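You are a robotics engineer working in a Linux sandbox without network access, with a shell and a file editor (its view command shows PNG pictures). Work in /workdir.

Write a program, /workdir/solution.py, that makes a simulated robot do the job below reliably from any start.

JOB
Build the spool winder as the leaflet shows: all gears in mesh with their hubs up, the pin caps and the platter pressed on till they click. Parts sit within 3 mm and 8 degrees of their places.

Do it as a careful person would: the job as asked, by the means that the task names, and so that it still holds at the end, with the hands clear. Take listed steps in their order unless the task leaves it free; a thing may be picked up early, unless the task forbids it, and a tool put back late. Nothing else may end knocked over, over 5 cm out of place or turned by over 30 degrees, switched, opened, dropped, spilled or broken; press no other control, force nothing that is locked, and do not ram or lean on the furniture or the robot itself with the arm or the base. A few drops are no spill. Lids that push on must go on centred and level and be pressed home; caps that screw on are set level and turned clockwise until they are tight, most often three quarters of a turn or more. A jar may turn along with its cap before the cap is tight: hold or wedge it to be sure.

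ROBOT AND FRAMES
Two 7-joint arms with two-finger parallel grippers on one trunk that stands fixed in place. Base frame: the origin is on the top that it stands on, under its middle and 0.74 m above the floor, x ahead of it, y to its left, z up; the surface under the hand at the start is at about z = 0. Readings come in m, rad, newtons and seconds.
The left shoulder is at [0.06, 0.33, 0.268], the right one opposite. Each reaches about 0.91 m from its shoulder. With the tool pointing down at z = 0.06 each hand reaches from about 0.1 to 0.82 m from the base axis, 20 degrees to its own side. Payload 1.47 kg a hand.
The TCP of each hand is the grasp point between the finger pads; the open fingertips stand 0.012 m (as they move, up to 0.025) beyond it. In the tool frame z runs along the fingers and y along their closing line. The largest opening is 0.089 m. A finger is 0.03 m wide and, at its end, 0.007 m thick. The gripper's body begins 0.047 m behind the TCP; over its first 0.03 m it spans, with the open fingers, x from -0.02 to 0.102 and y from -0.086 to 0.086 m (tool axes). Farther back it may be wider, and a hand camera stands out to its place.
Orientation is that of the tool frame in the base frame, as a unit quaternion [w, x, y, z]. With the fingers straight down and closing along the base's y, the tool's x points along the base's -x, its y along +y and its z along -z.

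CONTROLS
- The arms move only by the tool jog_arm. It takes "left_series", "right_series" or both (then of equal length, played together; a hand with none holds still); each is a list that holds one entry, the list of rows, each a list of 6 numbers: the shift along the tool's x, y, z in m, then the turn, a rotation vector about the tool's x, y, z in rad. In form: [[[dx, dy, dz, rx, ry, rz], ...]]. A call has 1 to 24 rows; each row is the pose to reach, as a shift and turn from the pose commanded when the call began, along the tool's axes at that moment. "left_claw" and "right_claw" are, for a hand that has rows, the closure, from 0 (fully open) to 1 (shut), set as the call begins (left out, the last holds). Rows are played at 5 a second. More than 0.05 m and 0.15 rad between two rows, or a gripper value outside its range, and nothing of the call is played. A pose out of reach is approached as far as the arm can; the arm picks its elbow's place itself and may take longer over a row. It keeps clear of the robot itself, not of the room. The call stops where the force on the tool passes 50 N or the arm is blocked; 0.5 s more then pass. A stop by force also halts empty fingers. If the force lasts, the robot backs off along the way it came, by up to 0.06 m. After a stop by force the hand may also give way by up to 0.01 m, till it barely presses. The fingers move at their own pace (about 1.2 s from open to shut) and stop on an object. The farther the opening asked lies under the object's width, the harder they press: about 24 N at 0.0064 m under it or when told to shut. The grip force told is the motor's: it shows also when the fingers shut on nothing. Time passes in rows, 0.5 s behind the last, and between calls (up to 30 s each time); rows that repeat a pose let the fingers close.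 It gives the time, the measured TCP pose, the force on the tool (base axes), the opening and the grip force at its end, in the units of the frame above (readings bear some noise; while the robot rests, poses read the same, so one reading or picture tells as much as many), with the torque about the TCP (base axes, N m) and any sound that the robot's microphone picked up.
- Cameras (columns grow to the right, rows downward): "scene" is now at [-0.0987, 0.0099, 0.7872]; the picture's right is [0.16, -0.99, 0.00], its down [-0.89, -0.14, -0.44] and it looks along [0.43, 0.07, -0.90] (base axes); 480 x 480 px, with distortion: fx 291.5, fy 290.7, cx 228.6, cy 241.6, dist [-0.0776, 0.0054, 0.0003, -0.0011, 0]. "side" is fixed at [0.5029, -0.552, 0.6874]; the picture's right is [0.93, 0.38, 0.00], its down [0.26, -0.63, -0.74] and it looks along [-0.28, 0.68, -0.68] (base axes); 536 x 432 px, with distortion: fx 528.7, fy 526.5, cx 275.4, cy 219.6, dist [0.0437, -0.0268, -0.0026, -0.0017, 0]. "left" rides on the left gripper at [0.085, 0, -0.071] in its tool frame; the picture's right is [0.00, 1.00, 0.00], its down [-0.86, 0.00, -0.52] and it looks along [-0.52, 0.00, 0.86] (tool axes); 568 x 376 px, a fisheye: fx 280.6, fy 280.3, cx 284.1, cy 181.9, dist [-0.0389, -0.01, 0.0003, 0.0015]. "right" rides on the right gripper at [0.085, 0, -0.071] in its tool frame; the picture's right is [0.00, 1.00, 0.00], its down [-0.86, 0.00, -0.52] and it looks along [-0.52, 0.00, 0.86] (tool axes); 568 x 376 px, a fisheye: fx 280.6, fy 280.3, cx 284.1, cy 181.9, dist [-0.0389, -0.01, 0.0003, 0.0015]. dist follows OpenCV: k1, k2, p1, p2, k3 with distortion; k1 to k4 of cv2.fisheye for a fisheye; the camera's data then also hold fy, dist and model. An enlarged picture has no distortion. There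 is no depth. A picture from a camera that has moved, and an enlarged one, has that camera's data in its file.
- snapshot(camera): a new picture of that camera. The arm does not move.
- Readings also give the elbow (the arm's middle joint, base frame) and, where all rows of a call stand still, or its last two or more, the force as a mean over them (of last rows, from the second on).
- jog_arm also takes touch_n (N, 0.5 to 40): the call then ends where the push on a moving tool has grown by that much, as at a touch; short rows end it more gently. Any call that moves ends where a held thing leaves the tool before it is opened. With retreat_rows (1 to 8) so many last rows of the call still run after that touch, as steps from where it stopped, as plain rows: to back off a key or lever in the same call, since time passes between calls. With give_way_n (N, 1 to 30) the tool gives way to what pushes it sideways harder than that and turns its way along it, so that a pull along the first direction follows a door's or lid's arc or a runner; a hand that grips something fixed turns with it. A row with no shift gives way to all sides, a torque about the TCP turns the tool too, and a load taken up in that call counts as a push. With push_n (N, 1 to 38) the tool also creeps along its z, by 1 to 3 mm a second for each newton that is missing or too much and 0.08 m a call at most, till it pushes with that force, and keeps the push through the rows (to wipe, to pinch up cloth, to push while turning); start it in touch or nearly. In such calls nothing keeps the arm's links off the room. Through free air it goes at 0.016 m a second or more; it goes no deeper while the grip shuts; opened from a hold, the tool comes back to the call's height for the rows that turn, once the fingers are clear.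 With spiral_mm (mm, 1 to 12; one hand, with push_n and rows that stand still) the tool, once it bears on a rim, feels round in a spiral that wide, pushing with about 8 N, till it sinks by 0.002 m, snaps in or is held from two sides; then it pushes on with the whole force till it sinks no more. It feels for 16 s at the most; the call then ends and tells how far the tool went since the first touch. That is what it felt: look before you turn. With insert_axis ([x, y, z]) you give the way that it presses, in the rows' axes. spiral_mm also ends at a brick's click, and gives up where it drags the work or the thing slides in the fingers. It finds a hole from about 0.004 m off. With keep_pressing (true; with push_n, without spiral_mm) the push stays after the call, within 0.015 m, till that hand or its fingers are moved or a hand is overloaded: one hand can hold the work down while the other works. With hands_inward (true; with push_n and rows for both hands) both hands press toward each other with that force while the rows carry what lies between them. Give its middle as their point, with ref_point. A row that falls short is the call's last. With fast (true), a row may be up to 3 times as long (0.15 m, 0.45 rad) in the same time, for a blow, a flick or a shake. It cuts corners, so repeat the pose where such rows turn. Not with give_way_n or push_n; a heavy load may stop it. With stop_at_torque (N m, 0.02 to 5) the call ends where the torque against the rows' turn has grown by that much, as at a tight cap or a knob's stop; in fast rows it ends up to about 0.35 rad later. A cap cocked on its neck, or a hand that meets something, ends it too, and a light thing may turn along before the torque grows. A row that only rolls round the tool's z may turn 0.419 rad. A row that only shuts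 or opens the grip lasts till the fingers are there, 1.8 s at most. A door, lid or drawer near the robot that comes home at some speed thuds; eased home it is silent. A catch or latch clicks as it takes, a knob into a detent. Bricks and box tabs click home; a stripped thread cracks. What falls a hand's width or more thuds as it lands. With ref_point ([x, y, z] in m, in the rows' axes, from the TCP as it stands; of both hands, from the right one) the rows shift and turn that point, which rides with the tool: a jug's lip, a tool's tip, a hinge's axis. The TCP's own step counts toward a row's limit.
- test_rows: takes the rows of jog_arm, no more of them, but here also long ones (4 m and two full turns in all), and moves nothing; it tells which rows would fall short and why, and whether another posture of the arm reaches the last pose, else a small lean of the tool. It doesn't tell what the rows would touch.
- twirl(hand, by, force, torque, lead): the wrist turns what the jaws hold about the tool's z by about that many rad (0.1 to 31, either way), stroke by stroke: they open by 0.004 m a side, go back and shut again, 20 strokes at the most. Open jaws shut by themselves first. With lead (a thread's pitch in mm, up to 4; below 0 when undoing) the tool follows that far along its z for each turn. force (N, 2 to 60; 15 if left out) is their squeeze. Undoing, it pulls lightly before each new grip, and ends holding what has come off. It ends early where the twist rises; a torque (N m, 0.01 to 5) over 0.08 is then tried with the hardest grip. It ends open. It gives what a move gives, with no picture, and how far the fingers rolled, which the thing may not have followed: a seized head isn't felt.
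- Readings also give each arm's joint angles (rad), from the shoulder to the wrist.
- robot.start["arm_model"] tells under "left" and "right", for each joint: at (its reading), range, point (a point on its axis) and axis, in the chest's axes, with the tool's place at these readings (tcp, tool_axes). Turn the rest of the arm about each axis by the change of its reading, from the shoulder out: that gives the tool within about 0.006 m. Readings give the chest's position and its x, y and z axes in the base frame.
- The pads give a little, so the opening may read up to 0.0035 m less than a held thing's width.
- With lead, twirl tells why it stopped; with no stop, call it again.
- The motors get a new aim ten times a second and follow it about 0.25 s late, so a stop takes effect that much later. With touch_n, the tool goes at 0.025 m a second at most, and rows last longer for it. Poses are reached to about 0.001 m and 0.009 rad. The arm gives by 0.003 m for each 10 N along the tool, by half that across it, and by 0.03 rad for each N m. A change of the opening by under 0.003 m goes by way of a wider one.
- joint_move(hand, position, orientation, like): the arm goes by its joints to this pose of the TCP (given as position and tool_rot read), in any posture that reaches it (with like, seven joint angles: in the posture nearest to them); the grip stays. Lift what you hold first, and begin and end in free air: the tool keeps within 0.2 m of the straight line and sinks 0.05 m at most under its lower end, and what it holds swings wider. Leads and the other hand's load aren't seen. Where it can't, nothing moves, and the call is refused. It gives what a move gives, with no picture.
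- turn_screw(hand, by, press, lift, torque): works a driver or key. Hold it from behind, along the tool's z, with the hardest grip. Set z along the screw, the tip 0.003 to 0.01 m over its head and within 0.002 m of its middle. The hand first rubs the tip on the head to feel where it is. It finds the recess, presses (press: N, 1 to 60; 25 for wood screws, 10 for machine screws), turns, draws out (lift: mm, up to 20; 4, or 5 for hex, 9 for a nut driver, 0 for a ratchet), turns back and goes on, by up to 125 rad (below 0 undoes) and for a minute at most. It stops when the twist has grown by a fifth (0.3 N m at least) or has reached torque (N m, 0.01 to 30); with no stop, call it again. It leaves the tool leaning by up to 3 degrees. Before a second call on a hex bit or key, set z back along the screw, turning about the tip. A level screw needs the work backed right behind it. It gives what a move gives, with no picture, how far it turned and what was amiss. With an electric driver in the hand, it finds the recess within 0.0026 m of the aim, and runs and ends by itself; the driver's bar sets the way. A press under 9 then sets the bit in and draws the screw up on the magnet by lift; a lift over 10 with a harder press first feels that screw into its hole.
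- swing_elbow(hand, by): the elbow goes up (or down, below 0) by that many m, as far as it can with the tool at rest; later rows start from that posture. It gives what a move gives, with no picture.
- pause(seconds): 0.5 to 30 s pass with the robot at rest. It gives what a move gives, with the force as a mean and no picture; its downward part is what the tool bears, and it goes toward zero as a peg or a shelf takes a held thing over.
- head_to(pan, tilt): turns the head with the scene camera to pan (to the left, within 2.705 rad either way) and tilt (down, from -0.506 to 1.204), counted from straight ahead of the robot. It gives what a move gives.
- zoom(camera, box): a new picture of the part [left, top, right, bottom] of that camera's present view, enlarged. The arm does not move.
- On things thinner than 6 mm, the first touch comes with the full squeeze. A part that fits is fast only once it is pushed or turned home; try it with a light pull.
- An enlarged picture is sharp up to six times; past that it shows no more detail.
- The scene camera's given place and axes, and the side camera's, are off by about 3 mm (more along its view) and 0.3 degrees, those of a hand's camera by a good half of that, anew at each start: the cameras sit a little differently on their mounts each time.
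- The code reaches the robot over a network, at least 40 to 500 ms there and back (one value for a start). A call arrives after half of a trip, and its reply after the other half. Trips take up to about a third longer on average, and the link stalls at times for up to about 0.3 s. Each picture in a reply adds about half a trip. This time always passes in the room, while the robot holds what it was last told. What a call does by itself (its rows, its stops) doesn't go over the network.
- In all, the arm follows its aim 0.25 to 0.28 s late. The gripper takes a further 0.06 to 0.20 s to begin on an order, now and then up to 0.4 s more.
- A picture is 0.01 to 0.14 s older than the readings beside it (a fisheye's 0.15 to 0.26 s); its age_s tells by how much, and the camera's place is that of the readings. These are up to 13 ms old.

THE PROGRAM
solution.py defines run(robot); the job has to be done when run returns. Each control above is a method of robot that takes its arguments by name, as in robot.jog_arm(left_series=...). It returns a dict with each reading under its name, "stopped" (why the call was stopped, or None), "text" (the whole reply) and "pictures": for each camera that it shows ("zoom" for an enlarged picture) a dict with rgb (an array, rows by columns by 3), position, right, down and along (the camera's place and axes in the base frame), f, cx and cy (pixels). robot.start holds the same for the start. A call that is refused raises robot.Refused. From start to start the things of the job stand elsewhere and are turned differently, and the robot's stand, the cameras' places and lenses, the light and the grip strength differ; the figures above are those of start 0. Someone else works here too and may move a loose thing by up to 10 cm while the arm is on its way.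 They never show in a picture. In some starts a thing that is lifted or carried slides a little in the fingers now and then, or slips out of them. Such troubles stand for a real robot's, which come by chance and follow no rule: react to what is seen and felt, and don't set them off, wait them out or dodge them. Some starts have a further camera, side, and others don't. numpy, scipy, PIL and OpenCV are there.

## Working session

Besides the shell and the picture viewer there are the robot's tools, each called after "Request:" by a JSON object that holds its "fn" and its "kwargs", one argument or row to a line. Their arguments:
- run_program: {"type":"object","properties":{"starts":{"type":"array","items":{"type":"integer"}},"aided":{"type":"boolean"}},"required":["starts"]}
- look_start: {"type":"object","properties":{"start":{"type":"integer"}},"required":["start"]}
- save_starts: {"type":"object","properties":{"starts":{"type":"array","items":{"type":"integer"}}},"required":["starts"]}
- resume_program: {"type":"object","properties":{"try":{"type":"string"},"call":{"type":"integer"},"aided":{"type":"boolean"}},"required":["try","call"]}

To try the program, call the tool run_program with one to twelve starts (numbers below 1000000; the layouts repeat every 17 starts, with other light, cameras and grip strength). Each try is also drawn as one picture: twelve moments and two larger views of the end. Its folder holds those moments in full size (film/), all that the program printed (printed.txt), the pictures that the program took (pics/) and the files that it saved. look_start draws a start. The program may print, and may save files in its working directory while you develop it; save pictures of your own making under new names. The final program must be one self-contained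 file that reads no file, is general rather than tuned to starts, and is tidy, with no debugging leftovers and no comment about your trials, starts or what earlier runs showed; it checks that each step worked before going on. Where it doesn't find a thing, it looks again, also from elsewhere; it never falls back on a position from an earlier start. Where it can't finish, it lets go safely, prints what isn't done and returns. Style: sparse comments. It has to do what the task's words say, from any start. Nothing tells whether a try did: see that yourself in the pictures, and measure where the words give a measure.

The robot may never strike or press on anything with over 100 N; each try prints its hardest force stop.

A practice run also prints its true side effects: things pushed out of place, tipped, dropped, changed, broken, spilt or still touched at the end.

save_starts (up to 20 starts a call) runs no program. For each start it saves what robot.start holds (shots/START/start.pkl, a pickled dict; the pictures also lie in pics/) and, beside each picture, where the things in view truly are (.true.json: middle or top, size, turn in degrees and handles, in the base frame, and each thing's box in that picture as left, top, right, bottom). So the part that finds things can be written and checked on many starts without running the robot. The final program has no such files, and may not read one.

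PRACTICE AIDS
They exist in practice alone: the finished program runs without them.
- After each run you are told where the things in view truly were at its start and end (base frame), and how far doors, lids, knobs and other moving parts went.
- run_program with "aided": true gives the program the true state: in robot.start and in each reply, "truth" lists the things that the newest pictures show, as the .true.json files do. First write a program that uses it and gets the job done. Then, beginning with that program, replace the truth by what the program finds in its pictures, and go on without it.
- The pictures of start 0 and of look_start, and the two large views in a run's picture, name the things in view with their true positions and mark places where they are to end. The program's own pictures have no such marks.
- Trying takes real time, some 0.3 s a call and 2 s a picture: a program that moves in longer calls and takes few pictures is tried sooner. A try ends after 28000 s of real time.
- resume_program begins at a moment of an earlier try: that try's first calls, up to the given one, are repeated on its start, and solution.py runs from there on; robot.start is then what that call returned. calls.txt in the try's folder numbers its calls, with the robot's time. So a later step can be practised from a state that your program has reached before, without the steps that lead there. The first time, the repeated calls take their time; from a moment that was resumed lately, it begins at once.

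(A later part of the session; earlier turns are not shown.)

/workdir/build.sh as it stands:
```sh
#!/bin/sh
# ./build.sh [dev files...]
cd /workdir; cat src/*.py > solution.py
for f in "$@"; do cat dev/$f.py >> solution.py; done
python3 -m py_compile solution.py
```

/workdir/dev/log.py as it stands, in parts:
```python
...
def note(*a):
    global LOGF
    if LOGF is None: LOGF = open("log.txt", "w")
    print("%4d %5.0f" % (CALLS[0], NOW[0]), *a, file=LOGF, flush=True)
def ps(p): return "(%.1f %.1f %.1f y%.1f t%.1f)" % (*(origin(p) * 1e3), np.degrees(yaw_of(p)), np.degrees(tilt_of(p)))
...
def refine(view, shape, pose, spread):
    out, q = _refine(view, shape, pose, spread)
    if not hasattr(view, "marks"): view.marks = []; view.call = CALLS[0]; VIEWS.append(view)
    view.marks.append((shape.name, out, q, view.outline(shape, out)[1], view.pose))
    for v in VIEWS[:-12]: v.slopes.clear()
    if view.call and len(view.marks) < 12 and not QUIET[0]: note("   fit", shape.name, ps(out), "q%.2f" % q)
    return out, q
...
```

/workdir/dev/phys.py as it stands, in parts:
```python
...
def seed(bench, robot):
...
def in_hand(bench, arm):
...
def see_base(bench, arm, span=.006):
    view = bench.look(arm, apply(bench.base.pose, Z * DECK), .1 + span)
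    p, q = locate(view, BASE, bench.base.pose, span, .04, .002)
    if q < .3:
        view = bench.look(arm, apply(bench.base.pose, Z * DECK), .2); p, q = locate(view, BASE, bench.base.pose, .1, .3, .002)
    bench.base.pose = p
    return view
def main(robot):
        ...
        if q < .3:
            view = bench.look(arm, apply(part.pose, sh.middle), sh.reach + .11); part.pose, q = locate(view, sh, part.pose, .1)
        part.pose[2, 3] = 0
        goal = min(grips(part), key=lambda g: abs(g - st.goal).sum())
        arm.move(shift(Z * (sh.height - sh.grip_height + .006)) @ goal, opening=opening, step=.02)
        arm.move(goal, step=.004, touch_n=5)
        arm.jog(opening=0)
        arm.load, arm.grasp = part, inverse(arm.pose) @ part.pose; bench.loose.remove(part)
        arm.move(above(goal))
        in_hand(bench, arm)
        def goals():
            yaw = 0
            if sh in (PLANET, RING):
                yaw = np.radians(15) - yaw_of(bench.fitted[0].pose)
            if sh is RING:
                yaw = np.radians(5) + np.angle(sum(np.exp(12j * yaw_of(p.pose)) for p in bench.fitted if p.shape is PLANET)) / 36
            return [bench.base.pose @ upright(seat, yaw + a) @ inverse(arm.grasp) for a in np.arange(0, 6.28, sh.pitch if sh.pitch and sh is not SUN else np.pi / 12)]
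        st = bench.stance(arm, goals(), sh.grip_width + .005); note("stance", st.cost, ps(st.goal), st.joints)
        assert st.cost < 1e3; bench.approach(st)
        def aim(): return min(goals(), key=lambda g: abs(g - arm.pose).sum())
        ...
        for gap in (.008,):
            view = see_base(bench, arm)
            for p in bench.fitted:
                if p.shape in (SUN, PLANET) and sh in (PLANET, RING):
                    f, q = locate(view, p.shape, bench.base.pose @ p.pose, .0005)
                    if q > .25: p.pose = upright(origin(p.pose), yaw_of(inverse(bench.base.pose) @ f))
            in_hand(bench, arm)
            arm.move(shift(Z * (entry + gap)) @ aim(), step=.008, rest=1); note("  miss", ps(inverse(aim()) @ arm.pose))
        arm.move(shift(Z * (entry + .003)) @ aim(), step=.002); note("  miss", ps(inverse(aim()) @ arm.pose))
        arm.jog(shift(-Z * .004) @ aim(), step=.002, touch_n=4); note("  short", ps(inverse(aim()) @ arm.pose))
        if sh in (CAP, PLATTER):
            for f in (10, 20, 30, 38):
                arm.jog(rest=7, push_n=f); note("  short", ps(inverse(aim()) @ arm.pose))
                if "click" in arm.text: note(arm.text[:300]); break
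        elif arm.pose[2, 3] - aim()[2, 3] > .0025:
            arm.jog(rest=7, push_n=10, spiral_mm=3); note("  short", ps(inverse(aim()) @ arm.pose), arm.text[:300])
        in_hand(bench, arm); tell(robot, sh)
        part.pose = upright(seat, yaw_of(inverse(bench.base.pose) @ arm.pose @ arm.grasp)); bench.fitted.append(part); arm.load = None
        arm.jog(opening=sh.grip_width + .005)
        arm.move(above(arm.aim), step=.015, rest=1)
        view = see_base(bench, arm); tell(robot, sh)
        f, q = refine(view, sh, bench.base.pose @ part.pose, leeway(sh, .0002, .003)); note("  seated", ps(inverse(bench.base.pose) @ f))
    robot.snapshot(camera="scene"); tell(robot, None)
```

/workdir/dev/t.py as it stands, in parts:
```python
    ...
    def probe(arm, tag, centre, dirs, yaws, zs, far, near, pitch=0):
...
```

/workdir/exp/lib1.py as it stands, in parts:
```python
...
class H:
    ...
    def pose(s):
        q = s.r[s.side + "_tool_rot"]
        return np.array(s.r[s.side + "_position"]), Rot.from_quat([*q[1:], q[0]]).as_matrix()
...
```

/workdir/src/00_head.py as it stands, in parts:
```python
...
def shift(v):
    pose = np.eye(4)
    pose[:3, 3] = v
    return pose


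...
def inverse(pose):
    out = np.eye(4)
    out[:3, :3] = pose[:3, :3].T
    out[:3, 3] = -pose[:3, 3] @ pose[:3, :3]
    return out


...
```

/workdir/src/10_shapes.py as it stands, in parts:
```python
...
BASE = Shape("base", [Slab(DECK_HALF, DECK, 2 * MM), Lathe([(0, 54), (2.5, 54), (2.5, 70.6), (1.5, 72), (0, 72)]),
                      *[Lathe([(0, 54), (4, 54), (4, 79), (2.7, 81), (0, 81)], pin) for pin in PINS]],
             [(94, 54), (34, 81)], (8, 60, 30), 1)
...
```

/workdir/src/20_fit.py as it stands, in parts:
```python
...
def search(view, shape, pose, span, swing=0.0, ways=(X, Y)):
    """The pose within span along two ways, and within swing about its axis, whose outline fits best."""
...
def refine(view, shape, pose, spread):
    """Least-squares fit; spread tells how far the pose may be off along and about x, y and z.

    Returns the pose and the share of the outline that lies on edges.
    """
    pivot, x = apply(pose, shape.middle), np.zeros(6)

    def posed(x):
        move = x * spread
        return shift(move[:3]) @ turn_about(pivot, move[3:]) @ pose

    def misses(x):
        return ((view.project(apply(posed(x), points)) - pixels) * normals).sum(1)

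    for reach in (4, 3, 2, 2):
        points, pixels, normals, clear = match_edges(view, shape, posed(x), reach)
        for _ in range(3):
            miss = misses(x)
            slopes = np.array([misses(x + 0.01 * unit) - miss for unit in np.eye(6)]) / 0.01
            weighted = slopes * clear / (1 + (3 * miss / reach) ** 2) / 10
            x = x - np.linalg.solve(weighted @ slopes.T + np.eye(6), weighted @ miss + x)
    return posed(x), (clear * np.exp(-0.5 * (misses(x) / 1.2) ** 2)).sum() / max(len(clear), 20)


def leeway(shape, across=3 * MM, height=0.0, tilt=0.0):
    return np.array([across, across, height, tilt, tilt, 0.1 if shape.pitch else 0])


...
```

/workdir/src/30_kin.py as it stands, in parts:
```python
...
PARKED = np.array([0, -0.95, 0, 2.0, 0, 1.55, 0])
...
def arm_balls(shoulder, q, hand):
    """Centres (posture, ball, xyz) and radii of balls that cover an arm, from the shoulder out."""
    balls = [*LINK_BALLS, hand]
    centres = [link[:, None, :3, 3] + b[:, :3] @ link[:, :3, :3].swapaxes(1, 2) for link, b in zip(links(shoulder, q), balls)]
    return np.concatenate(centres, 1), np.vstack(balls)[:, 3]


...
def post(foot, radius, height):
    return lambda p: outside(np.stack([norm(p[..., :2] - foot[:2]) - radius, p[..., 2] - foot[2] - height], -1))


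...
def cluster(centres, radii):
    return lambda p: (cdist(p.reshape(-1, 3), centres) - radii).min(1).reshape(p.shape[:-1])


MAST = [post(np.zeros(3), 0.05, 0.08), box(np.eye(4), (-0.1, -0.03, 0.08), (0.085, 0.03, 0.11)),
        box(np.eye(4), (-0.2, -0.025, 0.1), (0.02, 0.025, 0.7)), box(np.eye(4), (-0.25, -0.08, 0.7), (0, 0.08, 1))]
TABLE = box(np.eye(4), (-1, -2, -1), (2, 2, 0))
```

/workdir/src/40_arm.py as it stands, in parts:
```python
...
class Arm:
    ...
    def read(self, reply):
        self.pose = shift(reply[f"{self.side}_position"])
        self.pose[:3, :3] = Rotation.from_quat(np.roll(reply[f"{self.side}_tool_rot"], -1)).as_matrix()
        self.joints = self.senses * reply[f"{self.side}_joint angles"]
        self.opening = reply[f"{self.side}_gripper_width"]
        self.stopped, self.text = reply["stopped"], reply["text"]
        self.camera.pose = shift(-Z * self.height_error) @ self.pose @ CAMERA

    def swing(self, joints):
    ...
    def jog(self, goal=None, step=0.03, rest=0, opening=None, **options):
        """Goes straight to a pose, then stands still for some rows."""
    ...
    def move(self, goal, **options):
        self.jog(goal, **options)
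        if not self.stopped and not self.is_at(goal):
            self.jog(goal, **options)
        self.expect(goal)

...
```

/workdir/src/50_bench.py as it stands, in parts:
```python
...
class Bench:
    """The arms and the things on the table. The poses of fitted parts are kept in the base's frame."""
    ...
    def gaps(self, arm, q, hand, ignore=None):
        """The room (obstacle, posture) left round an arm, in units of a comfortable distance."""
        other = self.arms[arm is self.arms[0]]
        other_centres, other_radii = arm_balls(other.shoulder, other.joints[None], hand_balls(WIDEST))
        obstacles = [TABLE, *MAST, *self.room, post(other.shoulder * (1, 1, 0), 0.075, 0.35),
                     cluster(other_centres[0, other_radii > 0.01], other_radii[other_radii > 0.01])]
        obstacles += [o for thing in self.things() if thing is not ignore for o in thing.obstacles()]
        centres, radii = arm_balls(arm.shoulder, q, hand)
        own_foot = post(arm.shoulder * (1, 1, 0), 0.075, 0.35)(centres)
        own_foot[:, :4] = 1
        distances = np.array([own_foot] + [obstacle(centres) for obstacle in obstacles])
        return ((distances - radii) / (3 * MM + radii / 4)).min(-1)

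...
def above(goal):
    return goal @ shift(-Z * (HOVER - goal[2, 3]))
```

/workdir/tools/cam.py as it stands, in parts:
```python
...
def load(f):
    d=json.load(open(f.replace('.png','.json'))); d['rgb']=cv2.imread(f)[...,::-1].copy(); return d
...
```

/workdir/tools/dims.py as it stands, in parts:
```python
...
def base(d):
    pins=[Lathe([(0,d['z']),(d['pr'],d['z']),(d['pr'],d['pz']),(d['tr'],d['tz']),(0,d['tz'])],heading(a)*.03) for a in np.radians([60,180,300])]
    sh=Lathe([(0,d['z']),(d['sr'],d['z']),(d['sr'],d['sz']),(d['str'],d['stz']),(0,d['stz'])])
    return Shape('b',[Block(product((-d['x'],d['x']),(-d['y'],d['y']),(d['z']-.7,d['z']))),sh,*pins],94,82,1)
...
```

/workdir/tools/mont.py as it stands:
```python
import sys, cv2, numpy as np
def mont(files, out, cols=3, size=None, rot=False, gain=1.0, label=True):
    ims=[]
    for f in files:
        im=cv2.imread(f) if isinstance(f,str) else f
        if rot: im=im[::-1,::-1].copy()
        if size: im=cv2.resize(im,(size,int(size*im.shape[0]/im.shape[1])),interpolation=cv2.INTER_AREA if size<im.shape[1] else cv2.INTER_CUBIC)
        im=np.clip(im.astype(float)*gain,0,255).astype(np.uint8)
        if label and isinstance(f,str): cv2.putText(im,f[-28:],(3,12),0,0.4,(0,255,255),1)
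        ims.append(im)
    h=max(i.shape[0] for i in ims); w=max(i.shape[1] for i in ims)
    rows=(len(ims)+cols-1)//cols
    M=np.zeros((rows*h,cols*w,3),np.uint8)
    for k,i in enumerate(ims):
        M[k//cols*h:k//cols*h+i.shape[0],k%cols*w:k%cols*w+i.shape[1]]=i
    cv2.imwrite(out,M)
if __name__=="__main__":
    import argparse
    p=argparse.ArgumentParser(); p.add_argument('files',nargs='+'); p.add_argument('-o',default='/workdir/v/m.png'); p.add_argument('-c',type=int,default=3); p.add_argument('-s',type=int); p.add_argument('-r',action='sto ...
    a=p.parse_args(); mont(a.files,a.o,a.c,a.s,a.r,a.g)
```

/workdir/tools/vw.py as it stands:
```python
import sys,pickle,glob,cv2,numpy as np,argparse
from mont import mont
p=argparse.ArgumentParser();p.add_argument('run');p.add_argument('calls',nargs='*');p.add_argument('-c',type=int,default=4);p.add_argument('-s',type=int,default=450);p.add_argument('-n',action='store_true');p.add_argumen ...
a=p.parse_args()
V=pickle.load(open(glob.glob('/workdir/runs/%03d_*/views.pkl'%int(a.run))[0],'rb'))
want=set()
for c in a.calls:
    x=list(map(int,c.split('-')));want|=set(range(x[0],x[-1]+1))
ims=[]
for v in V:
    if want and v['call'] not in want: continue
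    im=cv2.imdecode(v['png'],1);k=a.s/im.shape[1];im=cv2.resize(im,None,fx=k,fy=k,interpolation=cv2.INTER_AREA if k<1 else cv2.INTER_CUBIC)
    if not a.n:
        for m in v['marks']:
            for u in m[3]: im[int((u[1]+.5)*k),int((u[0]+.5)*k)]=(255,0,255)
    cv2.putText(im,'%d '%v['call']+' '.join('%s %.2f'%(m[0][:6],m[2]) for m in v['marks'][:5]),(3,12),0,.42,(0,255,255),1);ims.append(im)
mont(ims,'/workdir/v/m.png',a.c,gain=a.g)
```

Request:
{"fn": "run_program", "kwargs": {
  "starts": [9],
  "aided": true
}}

```text
start 9: the program ran to its end; ended at 74 s after 134 calls; force stops 0; side effects: none; picture: runs/010_start9/film.png
truly, at the start (base frame, m): winder base middle [0.351, 0.144, 0.041], turned -100.0 degrees; sun gear middle [0.329, 0.286, 0.01], turned 77.0 degrees; bronze bush middle [0.504, 0.136, 0.01], turned 106.0 degrees; planet gear middle [0.347, -0.103, 0.01], turned -34.0 degrees; bronze bush middle [0.311, 0.006, 0.01], turned 67.0 degrees; planet gear middle [0.143, 0.201, 0.01], turned 45.0 degrees; bronze bush middle [0.428, -0.105, 0.01], turned 71.0 degrees; planet gear middle [0.27, -0.135, 0.01], turned 18.0 degrees; ring gear middle [0.21, 0.382, 0.017], turned -68.0 degrees; pin cap middle [0.232, 0.043, 0.006], turned 99.0 degrees; pin cap middle [0.255, -0.043, 0.006], turned -173.0 degrees; pin cap middle [0.169, 0.116, 0.006], turned 84.0 degrees; spool platter middle [0.384, 0.41, 0.024], turned 149.0 degrees; spool winder leaflet middle [0.646, 0.161, 0.133], turned -91.0 degrees; radio module middle [0.403, -0.282, 0.019], turned -96.0 degrees
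truly, at the end (base frame, m): winder base middle [0.351, 0.144, 0.041], turned -100.0 degrees; sun gear middle [0.329, 0.286, 0.01], turned 77.0 degrees; bronze bush middle [0.504, 0.136, 0.01], turned 106.0 degrees; planet gear middle [0.347, -0.103, 0.01], turned -34.0 degrees; bronze bush middle [0.311, 0.006, 0.01], turned 67.0 degrees; planet gear middle [0.143, 0.201, 0.01], turned 45.0 degrees; bronze bush middle [0.428, -0.105, 0.01], turned 71.0 degrees; planet gear middle [0.27, -0.135, 0.01], turned 18.0 degrees; ring gear middle [0.21, 0.382, 0.017], turned -68.0 degrees; pin cap middle [0.232, 0.043, 0.006], turned 99.0 degrees; pin cap middle [0.255, -0.043, 0.006], turned -173.0 degrees; pin cap middle [0.169, 0.116, 0.006], turned 84.0 degrees; spool platter middle [0.384, 0.41, 0.024], turned 149.0 degrees; spool winder leaflet middle [0.646, 0.161, 0.133], turned -91.0 degrees
calls 134 time 62.2 cpu 1
```

```bash
cd /workdir; cat > /tmp/e.py <<'E'
import pickle,re,collections
O=pickle.load(open('/workdir/runs/010_start9/probe.pkl','rb'))
why={};T=collections.defaultdict(list)
for tag,side,d,y,z,rs,P,t,w,pi in O:
    m=re.search(r'short: rows? (\d+).*?\(row \d+: ([^;]*)',t)
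    if m: k=why.setdefault(re.sub(r'[\d.]+ m','',m[2])[:110],len(why)); s='%d:%3.0f%s'%(y,rs[int(m[1])-1]*1e3,chr(97+k))
    else: s='%d:ok'%y
    T[tag,d,z,pi].append(s)
for k,v in T.items(): print(k,' '.join(v))
for k,v in why.items(): print(chr(97+v),k)
print(O[3][7][:600])
E
python3 /tmp/e.py
```

```text
('other', -90, 0.035, 0) -45:270a 0:173b 45:173b 90:173b 135:270a 180:173b 225:270a
('other', -90, 0.17, 0) -45:182b 0:182b 45:182b 90:238b 135:198b 180:182b 225:270a
('other', -45, 0.035, 0) -45:125b 0:125b 45:141a 90:125b 135:165a 180:125b 225:141a
('other', -45, 0.17, 0) -45:141b 0:149b 45:133b 90:141b 135:198b 180:190b 225:141b
('other', 0, 0.035, 0) -45:117a 0:125b 45:117b 90:141a 135:125a 180:173a 225:125a
('other', 0, 0.17, 0) -45:270c 0:117b 45:109b 90:125b 135:270c 180:270c 225:270c
('mast', 0, 0.035, 0) -45: 70a 0: 60a 45: 70a 90: 90a 135: 70a 180:120a 225: 70a
('mast', 0, 0.17, 0) -45:ok 0: 30a 45: 30a 90: 50a 135: 30a 180: 80a 225: 30a
('mast', -45, 0.035, 0) -45: 60a 0: 70a 45: 90a 90: 70a 135:120a 180: 70a 225: 90a
('mast', -45, 0.17, 0) -45: 40a 0: 30a 45: 50a 90: 40a 135: 80a 180: 30a 225: 50a
('mast', -90, 0.035, 0) -45:260d 0:260d 45:260d 90:260d 135:260d 180:260d 225:260d
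('mast', -90, 0.17, 0) -45:260a 0:260a 45:260a 90:260a 135:260a 180:260a 225:260a
('mast', 0, 0.035, -0.6) 0: 70a 45: 80a
('own', 0, 0.035, 0) -150:163e -120:163e -90:163e -60:163e -30:163e 0:163e 30:163e 60:163e 90:163e 120:163e 150:187f
('own', 0, 0.1, 0) -150:147a -120:131d -90:131d -60:131d -30:131d 0:131d 30:131d 60:131d 90:131d 120:131d 150:171a
('own', 0, 0.17, 0) -150:139a -120:123a -90:123a -60:115a -30:123a 0:123a 30:ok 60:115a 90:123a 120:ok 150:155a
a the arm would meet the robot's body
b the arm would meet the other arm
c the arm is stretched
d joint 2, 4 at its end (1 is at the shoulder)
e joint 4 at its end (1 is at the shoulder)
f joint 4, 7 at its end (1 is at the shoulder)
right hand would fall short: row 12, 13, 14, 15, 16, 17, 18, 19, 20, 21, 22, 23, 24 (row 12: the arm would meet the other arm; short by 0.007 m and 0.0 rad; no clear posture reaches the last pose from here)
```

```bash
cd /workdir
python3 - <<'E'
s=open('src/50_bench.py').read()
a=s.index('        other = self.arms[arm is self.arms[0]]'); b=s.index('        obstacles += [o for')
s=s[:a]+'''        obstacles = [TABLE, *MAST, *self.room, *parked_arm(arm.shoulder * (1, -1, 1))]
'''+s[b:]
s=s.replace("own_foot = post(arm.shoulder * (1, 1, 0), 0.075, 0.35)(centres)","own_foot = column(arm.shoulder)(centres)")
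open('src/50_bench.py','w').write(s)
s=open('src/30_kin.py').read()
s=s.replace('''MAST = [''','''def column(shoulder):
    return post(shoulder * (1, 1, 0), 0.066, 0.34)


def parked_arm(shoulder):
    centres, radii = arm_balls(shoulder, PARKED[None], np.array([(0.02, 0, -0.07, 0.11)]))
    return [column(shoulder), cluster([*centres[0], shoulder - Y * 0.07], np.r_[radii, 0.066])]


MAST = [''')
open('src/30_kin.py','w').write(s)
s=open('dev/phys.py').read()
s=s.replace('''    bench.base.pose = p
''','''    arm.looks = getattr(arm, "looks", 0) + 1; d = p[2, 3] / arm.looks
    arm.height_error += d; view.pose = shift(-Z * d) @ view.pose; arm.camera.pose = shift(-Z * d) @ arm.camera.pose
    p[2, 3] = 0
    bench.base.pose = refine(view, BASE, p, leeway(BASE))[0]; note("  height", arm.height_error * 1e3)
''')
s=s.replace('''        arm.jog(shift(-Z * .004) @ aim(), step=.002, touch_n=4); note("  short", ps(inverse(aim()) @ arm.pose))
''','''        for _ in range(3):
            z0 = arm.pose[2, 3]
            arm.jog(shift(-Z * .004) @ aim(), step=.002, touch_n=6); note("  short", ps(inverse(aim()) @ arm.pose))
            if arm.pose[2, 3] - aim()[2, 3] < .001 or z0 - arm.pose[2, 3] < .001: break
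''')
a=s.index("        elif arm.pose[2, 3] - aim()"); b=s.index("        in_hand(bench, arm); tell")
s=s[:a]+s[b:]
s=s.replace("        arm.move(above(goal))\n        in_hand(bench, arm)\n","        arm.move(above(goal))\n")
s=s.replace('''        arm.move(shift(Z * (entry + .003)) @ aim(), step=.002); note("  miss", ps(inverse(aim()) @ arm.pose))\n''','').replace("(.008,)","(.006,)")
open('dev/phys.py','w').write(s)
E
./build.sh log phys
```

```text
(no output)
```

Request:
{"fn": "run_program", "kwargs": {
  "starts": [9],
  "aided": true
}}

```text
start 9: the program ran to its end; ended at 207 s after 113 calls; force stops 0; side effects: none; picture: runs/011_start9/film.png
truly, at the start (base frame, m): winder base middle [0.351, 0.144, 0.041], turned -100.0 degrees; sun gear middle [0.329, 0.286, 0.01], turned 77.0 degrees; bronze bush middle [0.504, 0.136, 0.01], turned 106.0 degrees; planet gear middle [0.347, -0.103, 0.01], turned -34.0 degrees; bronze bush middle [0.311, 0.006, 0.01], turned 67.0 degrees; planet gear middle [0.143, 0.201, 0.01], turned 45.0 degrees; bronze bush middle [0.428, -0.105, 0.01], turned 71.0 degrees; planet gear middle [0.27, -0.135, 0.01], turned 18.0 degrees; ring gear middle [0.21, 0.382, 0.017], turned -68.0 degrees; pin cap middle [0.232, 0.043, 0.006], turned 99.0 degrees; pin cap middle [0.255, -0.043, 0.006], turned -173.0 degrees; pin cap middle [0.169, 0.116, 0.006], turned 84.0 degrees; spool platter middle [0.384, 0.41, 0.024], turned 149.0 degrees; spool winder leaflet middle [0.646, 0.161, 0.133], turned -91.0 degrees; radio module middle [0.403, -0.282, 0.019], turned -96.0 degrees
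truly, at the end (base frame, m): winder base middle [0.351, 0.144, 0.041], turned -100.0 degrees; sun gear middle [0.356, 0.143, 0.064], turned -24.0 degrees; bronze bush middle [0.515, 0.214, 0.01], turned 107.0 degrees; planet gear middle [0.337, 0.122, 0.064], turned -73.0 degrees; bronze bush middle [0.386, 0.137, 0.064], turned 35.0 degrees; planet gear middle [0.143, 0.201, 0.01], turned 45.0 degrees; bronze bush middle [0.346, 0.171, 0.064], turned 154.0 degrees; planet gear middle [0.27, -0.135, 0.01], turned 18.0 degrees; ring gear middle [0.21, 0.382, 0.017], turned -68.0 degrees; pin cap middle [0.232, 0.043, 0.006], turned 99.0 degrees; pin cap middle [0.255, -0.043, 0.006], turned -173.0 degrees; pin cap middle [0.169, 0.116, 0.006], turned 84.0 degrees; spool platter middle [0.384, 0.41, 0.024], turned 149.0 degrees; spool winder leaflet middle [0.646, 0.161, 0.133], turned -91.0 degrees
Traceback (most recent call last):
  File "solution.py", line 754, in run
    try: (globals().get("main") or _run)(Spy(robot))
         ~~~~~~~~~~~~~~~~~~~~~~~~~~~~~~~^^^^^^^^^^^^
  File "solution.py", line 803, in main
    assert st.cost < 1e3; bench.approach(st)
                          ~~~~~~~~~~~~~~^^^^
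  File "solution.py", line 699, in approach
    self.travel(stance.arm, stance.joints)
    ~~~~~~~~~~~^^^^^^^^^^^^^^^^^^^^^^^^^^^
  File "solution.py", line 691, in travel
    raise Trouble(f"no way was found for the {arm.side} arm")
<run_path>.Trouble: no way was found for the left arm
calls 113 time 206.2 cpu 9
```

```bash
cd /workdir; grep -E "miss|short|seated|stance|height|prior|fit (bush|planet|sun)" runs/011*/log.txt | cut -c1-130 ; grep -B3 -A3 -m2 REFUSED runs/011*/log.txt | cut -c1-200
```

```text
   0     0 stance 2.6353016850209356 (329.0 286.0 34.5 y90.0 t180.0) [-0.16 -0.65  0.    2.78  0.    1.01 -1.73]
   5     8    fit sun gear (327.2 285.3 0.0 y-13.1 t0.0) q0.43
   9    16 stance 5.968907608325628 (356.3 143.8 88.5 y-11.9 t179.8) [-0.56 -0.33 -0.    2.55 -0.    0.92 -0.35]
  12    20   height 1.5050715198735243
  13    20   prior (-0.8 0.7 34.5 y103.1 t179.8)
  13    20    fit sun gear (-1.6 -0.7 35.4 y103.8 t179.7) q0.48
  13    20    fit sun gear (-0.7 -0.7 34.6 y103.7 t179.9) q0.39
  14    24   miss (-1.6 -0.2 -23.7 y0.3 t0.3)
  15    28   short (0.0 0.3 -0.0 y0.3 t0.3)
  16    28   prior (-0.7 -0.7 34.6 y103.7 t179.9)
  16    28    fit sun gear (-1.3 -0.9 35.0 y104.1 t179.7) q0.45
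  16    28    fit sun gear (-0.8 -0.9 34.6 y104.0 t179.8) q0.43
  19    33   height 1.5177224607751754
  19    33    fit sun gear (356.0 144.1 53.8 y-113.0 t0.0) q0.35
  19    33   seated (0.0 0.1 53.8 y76.4 t0.0)
  19    33 stance 0.9292029911882026 (504.0 136.0 33.5 y-60.0 t180.0) [-0.41  0.11 -0.    2.08  0.    0.95  0.64]
  21    36    fit bush (504.4 136.5 0.0 y16.0 t0.0) q0.63
  25    44 stance 8.523905290727214 (336.4 121.2 86.6 y49.7 t179.9) [-0.64 -0.34 -0.01  2.56 -0.    0.92 -1.52]
  28    49   height 1.5626528504300363
  29    49   prior (0.1 0.6 32.6 y-75.8 t179.9)
  29    49    fit bush (0.1 0.6 32.6 y-75.8 t179.9) q0.00
  29    49    fit bush (0.1 0.6 32.6 y-75.8 t179.9) q0.00
  30    52   miss (0.1 0.8 -33.4 y0.2 t0.2)
  31    55   short (0.3 0.0 -18.8 y0.2 t0.2)
  32    56   short (0.4 0.2 -18.8 y0.2 t0.2)
  33    56   prior (0.1 0.6 32.6 y-75.8 t179.9)
  33    56    fit bush (0.1 0.6 32.6 y-75.8 t179.9) q0.00
  33    56    fit bush (0.1 0.6 32.6 y-75.8 t179.9) q0.00
  36    61   height 1.6021434616214747
  36    61    fit bush (335.7 120.7 53.5 y125.3 t0.0) q0.04
  36    61   seated (15.0 26.0 53.5 y-45.2 t0.0)
  36    61 stance 0.891471240924575 (311.0 6.0 33.5 y30.0 t180.0) [-0.91 -0.12  0.    2.35  0.    0.91 -1.44]
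  38    64    fit bush (310.1 7.2 -0.0 y-23.0 t0.0) q0.57
  42    72 stance 9.490215033469953 (383.8 139.8 87.5 y-1.7 t179.8) [-0.53 -0.24 -0.01  2.47 -0.    0.91 -0.5 ]
  44    75   height 1.6157082222134918
  45    75   prior (0.4 0.8 33.5 y52.8 t179.8)
  45    75    fit bush (1.3 -1.2 33.7 y52.8 t179.4) q0.55
  45    75    fit bush (1.3 -1.1 33.6 y52.8 t179.8) q0.52
  46    78   miss (1.0 0.2 -32.8 y-0.0 t0.2)
  47    83   short (0.3 0.5 0.1 y-0.0 t0.2)
  48    83   prior (1.3 -1.1 33.6 y52.8 t179.8)
  48    83    fit bush (0.9 -0.8 32.7 y52.8 t179.9) q0.43
  48    83    fit bush (0.2 -0.7 33.5 y52.8 t179.9) q0.41
  51    87   height 1.7023190118186904
  51    87    fit bush (385.0 139.1 54.3 y-54.4 t0.0) q0.47
  51    87   seated (-30.0 0.1 54.3 y135.0 t0.0)
  51    87 stance 0.7385587115511131 (428.0 -105.0 33.5 y30.0 t180.0) [ 0.55 -0.06  0.    2.28  0.    0.92  0.03]
  56    95    fit bush (429.2 -104.3 -0.0 y-19.0 t0.0) q0.62
  60   103 stance 7.8825398035643355 (344.7 173.5 87.5 y114.6 t179.9) [ 1.06  0.41 -0.    1.66  0.    1.07 -0.94]
  62   106   height 0.6834879363376213
  63   106   prior (-1.1 -0.4 33.5 y49.0 t179.9)
  63   106    fit bush (-0.4 0.1 35.0 y49.0 t179.4) q0.52
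  63   106    fit bush (1.1 0.1 33.6 y49.0 t179.7) q0.38
  64   111   miss (0.6 0.5 -31.4 y0.2 t0.1)
  65   115   short (1.5 0.1 -2.4 y0.1 t0.2)
  66   117   short (1.5 0.2 -2.4 y-0.1 t0.3)
  67   117   prior (1.1 0.1 33.6 y49.0 t179.7)
  67   117    fit bush (0.9 0.3 33.0 y49.0 t179.3) q0.37
  67   117    fit bush (0.3 0.3 33.5 y49.0 t179.7) q0.36
  70   122   height 0.7417470892162225
  70   122    fit bush (345.2 172.0 55.1 y65.6 t0.0) q0.61
  70   122   seated (14.8 -26.1 55.1 y-104.9 t0.0)
  70   122 stance 0.6511330708410203 (347.0 -103.0 34.4 y90.0 t180.0) [ 0.67 -0.27  0.    2.5   0.    0.91 -0.9 ]
  73   126    fit planet gear (347.2 -102.5 0.0 y-123.3 t0.0) q0.49
  77   134 stance 5.364411931977033 (335.5 120.3 89.2 y54.4 t179.9) [ 1.01  0.25  0.01  1.9  -0.    0.99  0.07]
  79   137   height 0.8345637254113042
  79   137    fit sun gear (355.9 143.7 54.0 y-110.8 t0.0) q0.39
  80   137   prior (0.8 0.7 35.2 y-146.7 t179.9)
  80   137    fit planet gear (0.3 -0.3 35.6 y-146.3 t179.8) q0.48
  80   137    fit planet gear (0.5 -0.2 35.3 y-146.5 t179.9) q0.46
  81   141   miss (0.2 -0.5 -33.9 y-0.1 t0.2)
  82   145   short (0.8 -0.9 0.3 y-0.1 t0.2)
  83   145   prior (0.5 -0.2 35.3 y-146.5 t179.9)
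  83   145    fit planet gear (0.2 -0.2 35.6 y-148.0 t179.6) q0.49
  83   145    fit planet gear (0.5 -0.1 35.3 y-147.3 t179.9) q0.48
  86   150   height 0.9984492851382418
  86   150    fit planet gear (337.1 120.7 52.8 y-160.0 t0.0) q0.25
  86   150   seated (15.1 25.9 52.8 y29.5 t0.0)
  86   150 stance 13.789031619344811 (143.0 201.0 34.4 y-105.0 t180.0) [ 0.32 -0.91 -0.74  2.76  2.54 -1.21 -1.26]
    self.travel(stance.arm, stance.joints)
 101   186    joint l 1 []  -> [425.5  86.4 636.6] F [0.0, -0.4, -0.2] w 0.017 0.1 q [-0.2 -0.9  0.5  2.4 -0.7 -0.1  0. ]  
 102   187    joint l 1 []  -> [382.4   5.7 471.7] F [0.4, -0.2, -0.2] w 0.017 0.1 q [-0.2 -0.9  0.5  2.5 -1.3 -0.4  0.4]  
 103   189    joint l 1 []  -> [281.1  45.3 268.1] F [-0.9, -0.3, -0.2] w 0.017 0.1 q [-0.3 -0.9  0.6  2.6 -1.9 -0.8  0.9]  
 104   189 joint_move REFUSED it found no way there; nothing moved [-0.32 -0.91  0.74  2.76 -2.54 -1.21  1.26]
 105   192    joint l 1 []  -> [427.2  80.7 514.7] F [0.4, 0.3, -0.6] w 0.017 0.1 q [-0.2 -0.9  0.5  2.5 -1.4 -0.2  0.6]  
 106   193    joint l 1 []  -> [440.  271.6 639.9] F [0.1, -0.3, -0.1] w 0.017 0.1 q [-0.1 -0.9  0.3  2.3 -0.9  0.5  0.4]  
 107   195    joint l 1 []  -> [374.3 377.2 577. ] F [-0.3, -0.6, -0.4] w 0.017 0.0 q [-0.1 -0.9  0.1  2.1 -0.4  1.2  0.2]  
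--
 110   203    joint l 1 []  -> [421.8 287.  670.1] F [0.6, 0.7, -0.4] w 0.017 0.1 q [ 0.  -0.9  0.1  2.2 -0.6  0.6  0.3]  {'hardest press of base, trunk or arm so far': '59 N', 'stops so far': 1}
 111   204    joint l 1 []  -> [425.1 116.  607.1] F [0.9, -0.2, 0.1] w 0.017 0.1 q [-0.1 -0.9  0.3  2.4 -1.2  0.   0.6]  {'hardest press of base, trunk or arm so far': '59 N', 'stops so far': 1}
 112   206    joint l 1 []  -> [336.8  42.3 341.8] F [-0.6, 0.2, -0.1] w 0.017 0.0 q [-0.2 -0.9  0.5  2.6 -1.9 -0.6  0.9]  {'hardest press of base, trunk or arm so far': '59 N', 'stops so far': 1}
 113   206 joint_move REFUSED it found no way there; nothing moved [-0.32 -0.91  0.74  2.76 -2.54 -1.21  1.26]
 113   206 Traceback (most recent call last):
  File "solution.py", line 754, in run
    try: (globals().get("main") or _run)(Spy(robot))
```

```bash
cd /workdir; grep -E "^ +(2[0-4]|8[7-9]|9[0-9]|100|10[89]) .*(jo)" runs/011*/log.txt | cut -c1-260; python3 tools/vw.py 11 13 45 48 63 67 80 83 86
```

```text
  20    36    joint l 1 []  -> [504.6 136.  170.1] F [0.2, 0.2, -0.6] w 0.0207 0.1 q [ 0.5  0.1 -0.1  2.1  0.   0.9 -0.6]  
  22    39    jog_a l 7 [ -0.26  -0.62 120.5 ] {'left_claw': 0.73} -> [506.1 135.6  48.5] F [0.3, -0.3, -0.1] w 0.0236 0.1 q [ 0.4  0.3 -0.   2.2  0.   0.6 -0.6]  {"left joints allow a turn about the tool's z of": [3.142, -4.363]}
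  23    41    jog_a l 4 [ 0.  0. 16.] {'touch_n': 5} -> [504.5 136.8  32.5] F [0.2, 0.7, 0.0] w 0.0236 0.0 q [ 0.4  0.4 -0.   2.2  0.   0.6 -0.6]  {"left joints allow a turn about the tool's z of": [3.142, -4.363]}
  24    42    jog_a l 1 [0. 0. 0.] {'left_claw': 1.0} -> [504.8 137.   32.6] F [0.6, -0.5, -0.6] w 0.0001 23.0 q [ 0.4  0.4 -0.   2.2  0.   0.6 -0.6]  {"left joints allow a turn about the tool's z of": [3.142, -4.363]}
  87   153    joint r 1 []  -> [ 436.9 -119.9  411.7] F [0.3, 0.6, 0.5] w 0.0259 0.0 q [ 0.5 -0.4  0.   2.  -0.   1.3  0.1]  
  88   158    joint r 1 []  -> [ 303.  -330.   546.9] F [0.0, -0.5, -0.2] w 0.0259 0.0 q [ 0.9 -0.5 -0.3  1.5  2.7 -1.6 -2.7]  
  89   160    joint r 1 []  -> [ 429.6 -440.2  717.4] F [0.7, 0.3, 0.3] w 0.0259 0.1 q [ 0.7 -0.6 -0.2  1.6  2.  -0.9 -2. ]  
  90   162    joint r 1 []  -> [ 391.5 -378.1  895.3] F [-0.2, -0.7, 0.5] w 0.0259 0.1 q [ 0.5 -0.7 -0.2  1.7  1.3 -0.1 -1.3]  
  91   164    joint r 1 []  -> [ 366.1 -236.8  802.2] F [0.3, 0.0, -0.2] w 0.0259 0.0 q [ 0.2 -0.8 -0.1  1.9  0.7  0.7 -0.7]  
  92   166    joint r 1 []  -> [ 313.3 -316.9  559.9] F [0.7, -0.4, -0.4] w 0.0259 0.0 q [ 0.  -0.9 -0.   2.   0.   1.5 -0. ]  
  93   167    joint r 1 []  -> [ 302.9 -330.   546.8] F [0.2, 0.1, 0.3] w 0.0259 0.0 q [ 0.  -0.9 -0.   2.   0.   1.6  0. ]  
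  94   170    joint l 1 []  -> [400.9 347.  633.3] F [0.7, -0.2, -0.5] w 0.017 0.0 q [ 0.4 -0.9  0.   2.1 -1.   1.1  0.5]  
  95   172    joint l 1 []  -> [391.1 356.4 621.7] F [0.6, 0.5, -0.5] w 0.017 0.0 q [ 0.2 -0.9  0.1  2.2 -0.8  1.1  0.4]  
  96   176    joint l 1 []  -> [429.2 169.1 623.9] F [-0.2, -0.4, 0.0] w 0.017 0.1 q [-0.5 -0.9  0.8  2.   2.6 -0.4 -3. ]  
  97   178    joint l 1 []  -> [415.7 191.8 719.4] F [-0.3, -0.7, 0.1] w 0.017 0.0 q [-0.4 -0.9  0.7  2.   1.9 -0.2 -2.3]  
  98   180    joint l 1 []  -> [405.7 170.5 760.8] F [0.7, -0.3, 0.1] w 0.017 0.1 q [-0.3 -0.9  0.6  2.1  1.2 -0.1 -1.6]  
  99   182    joint l 1 []  -> [413.1 154.5 742.4] F [0.9, 0.5, -0.1] w 0.017 0.1 q [-0.3 -0.9  0.5  2.2  0.5  0.1 -1. ]  
 100   184    joint l 1 []  -> [428.4 177.9 691.5] F [-0.3, 0.3, -0.3] w 0.017 0.0 q [-0.2 -0.9  0.4  2.2 -0.1  0.3 -0.4]  
 108   199    joint l 1 []  -> [418.2 218.  718.1] F [-0.2, -0.6, 0.2] w 0.017 0.1 q [ 0.5 -0.8 -0.1  2.   0.2  0.6 -0.1] stopped (left hand): the arm was blocked (forearm on something outside); the commanded pose is now the measured one {'the left forearm lea
 109   201    joint l 1 []  -> [361.5 297.6 608.8] F [0.1, 0.3, 0.5] w 0.017 0.1 q [ 0.2 -0.9 -0.1  2.   0.1  1.2 -0.1]  {'hardest press of base, trunk or arm so far': '59 N', 'stops so far': 1}
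```

View /workdir/v/m.png

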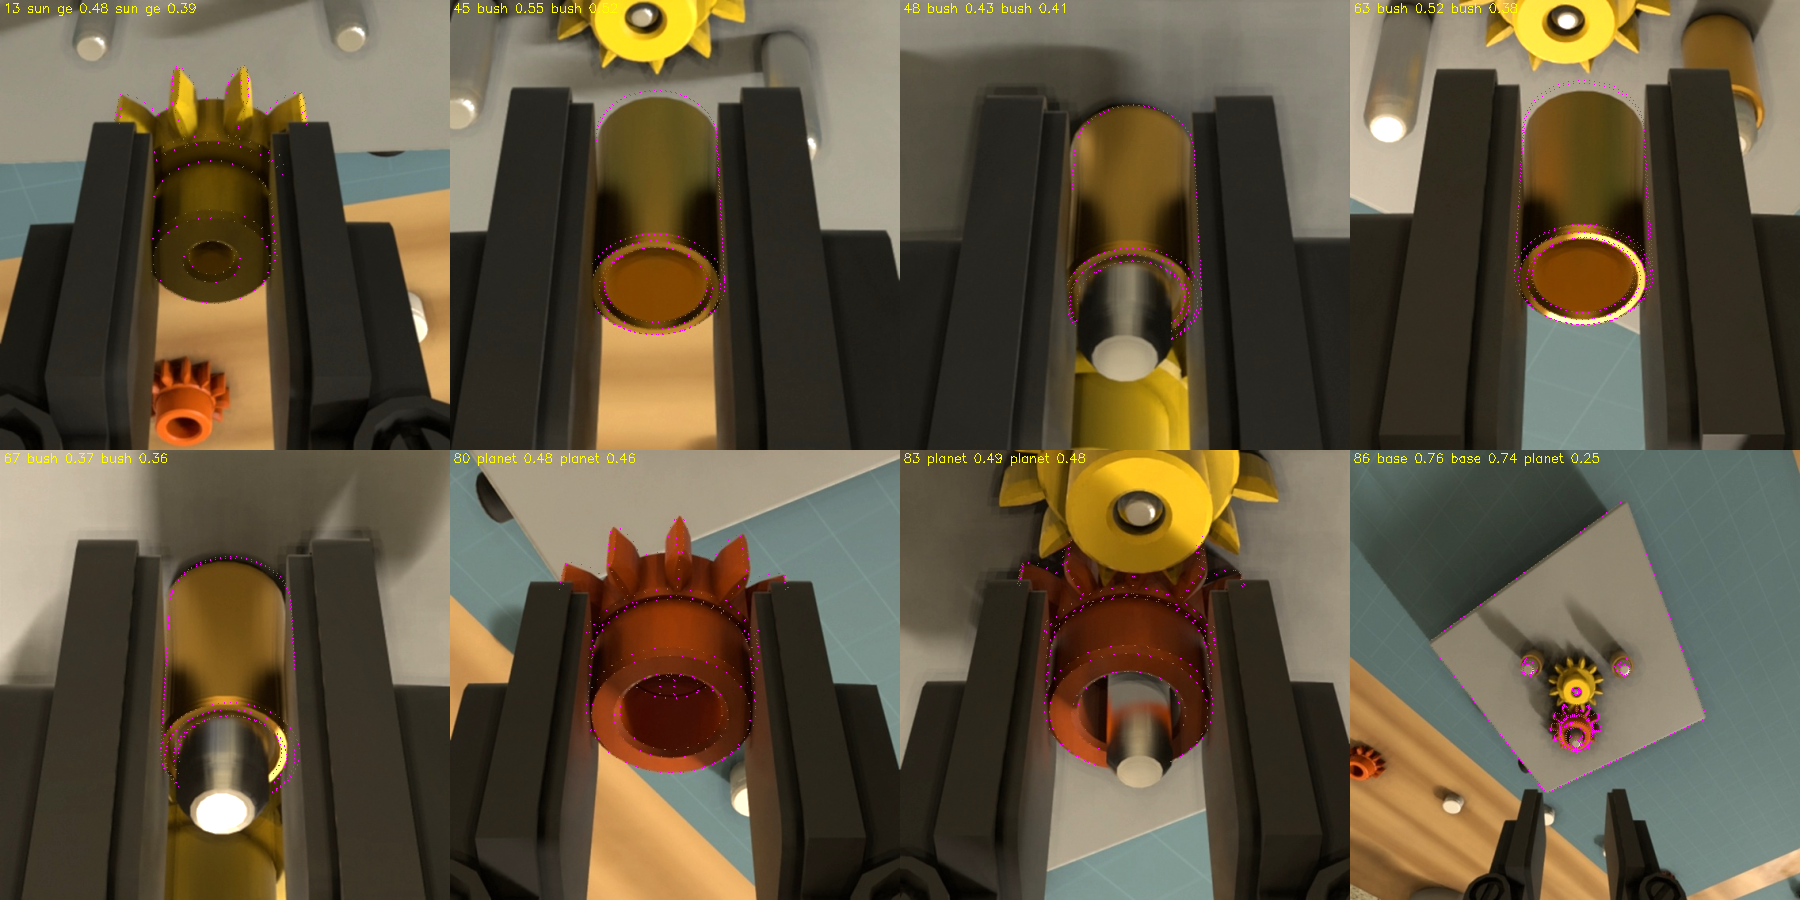

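```bash
cd /workdir; cat > dev/t.py <<'E'

def main(robot):
    bench = Bench(robot); seed(bench, robot)
    L, R = bench.arms; rng = np.random.default_rng(1)
    def go(q, tag):
        q = np.array(q, float); q0 = R.joints; t = NOW[0]; e = ""
        try: R.swing(q)
        except Trouble as x: e = str(x)[10:40]
        bad = abs(R.joints - q).max()
        if tag: note("##", tag, q0, q, "%.2f" % bad, "%.1fs" % (NOW[0] - t), R.joints if bad > .05 else "", e)
        return bad < .2
    def creep(q):
        for _ in range(14):
            d = q - R.joints
            if abs(d).max() < .1: return
            go(R.joints + d * min(1, .6 / abs(d).max()), "")
    A = np.array([.5, -.4, 0, 2, 0, 1.3, .1]); B = np.array([0, -.5, 0, 2.5, 0, 1.14, -2.5]); C = np.array([.3, .1, 0, 1.9, 0, 1.14, 1])
    for P in (PARKED, PARKED + [.05, 0, .03, 0, .02, 0, .1], [0, -.7, 0, 1.7, 0, 1.6, 0], [0, -.5, 0, 1.3, 0, 1.8, 0], [0, -.7, 0, 1.5, 0, 2.34, 0]):
        for S in (A, A, B, C):
            creep(S); go(P, "park")
    def planar():
        q2 = rng.uniform(-.7, .2); q4 = rng.uniform(1.7, 2.05) - q2
        return np.array([rng.uniform(-.8, .8), q2, 0, q4, 0, np.pi - q2 - q4, rng.uniform(-2.6, 2.6)])
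    creep(planar())
    for _ in range(30):
        q = planar()
        if not go(q, "plan"): creep(q)
E
./build.sh log phys t
```

```text
(no output)
```

Request:
{"fn": "run_program", "kwargs": {
  "starts": [9],
  "aided": true
}}

```text
start 9: the program ran to its end; ended at 365 s after 168 calls; force stops 0; side effects: none; picture: runs/012_start9/film.png
truly, at the start (base frame, m): winder base middle [0.351, 0.144, 0.041], turned -100.0 degrees; sun gear middle [0.329, 0.286, 0.01], turned 77.0 degrees; bronze bush middle [0.504, 0.136, 0.01], turned 106.0 degrees; planet gear middle [0.347, -0.103, 0.01], turned -34.0 degrees; bronze bush middle [0.311, 0.006, 0.01], turned 67.0 degrees; planet gear middle [0.143, 0.201, 0.01], turned 45.0 degrees; bronze bush middle [0.428, -0.105, 0.01], turned 71.0 degrees; planet gear middle [0.27, -0.135, 0.01], turned 18.0 degrees; ring gear middle [0.21, 0.382, 0.017], turned -68.0 degrees; pin cap middle [0.232, 0.043, 0.006], turned 99.0 degrees; pin cap middle [0.255, -0.043, 0.006], turned -173.0 degrees; pin cap middle [0.169, 0.116, 0.006], turned 84.0 degrees; spool platter middle [0.384, 0.41, 0.024], turned 149.0 degrees; spool winder leaflet middle [0.646, 0.161, 0.133], turned -91.0 degrees; radio module middle [0.403, -0.282, 0.019], turned -96.0 degrees
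truly, at the end (base frame, m): winder base middle [0.351, 0.144, 0.041], turned -100.0 degrees; sun gear middle [0.329, 0.286, 0.01], turned 77.0 degrees; bronze bush middle [0.504, 0.136, 0.01], turned 106.0 degrees; planet gear middle [0.347, -0.103, 0.01], turned -34.0 degrees; bronze bush middle [0.311, 0.006, 0.01], turned 67.0 degrees; planet gear middle [0.143, 0.201, 0.01], turned 45.0 degrees; bronze bush middle [0.428, -0.105, 0.01], turned 71.0 degrees; planet gear middle [0.27, -0.135, 0.01], turned 18.0 degrees; ring gear middle [0.21, 0.382, 0.017], turned -68.0 degrees; pin cap middle [0.232, 0.043, 0.006], turned 99.0 degrees; pin cap middle [0.255, -0.043, 0.006], turned -173.0 degrees; pin cap middle [0.169, 0.116, 0.006], turned 84.0 degrees; spool platter middle [0.384, 0.41, 0.024], turned 149.0 degrees; radio module middle [0.403, -0.282, 0.019], turned -96.0 degrees; relay middle [0.403, -0.339, 0.012], turned -83.0 degrees; blade fuse middle [0.403, -0.399, 0.014], turned -90.0 degrees
calls 168 time 364.9 cpu 1
```

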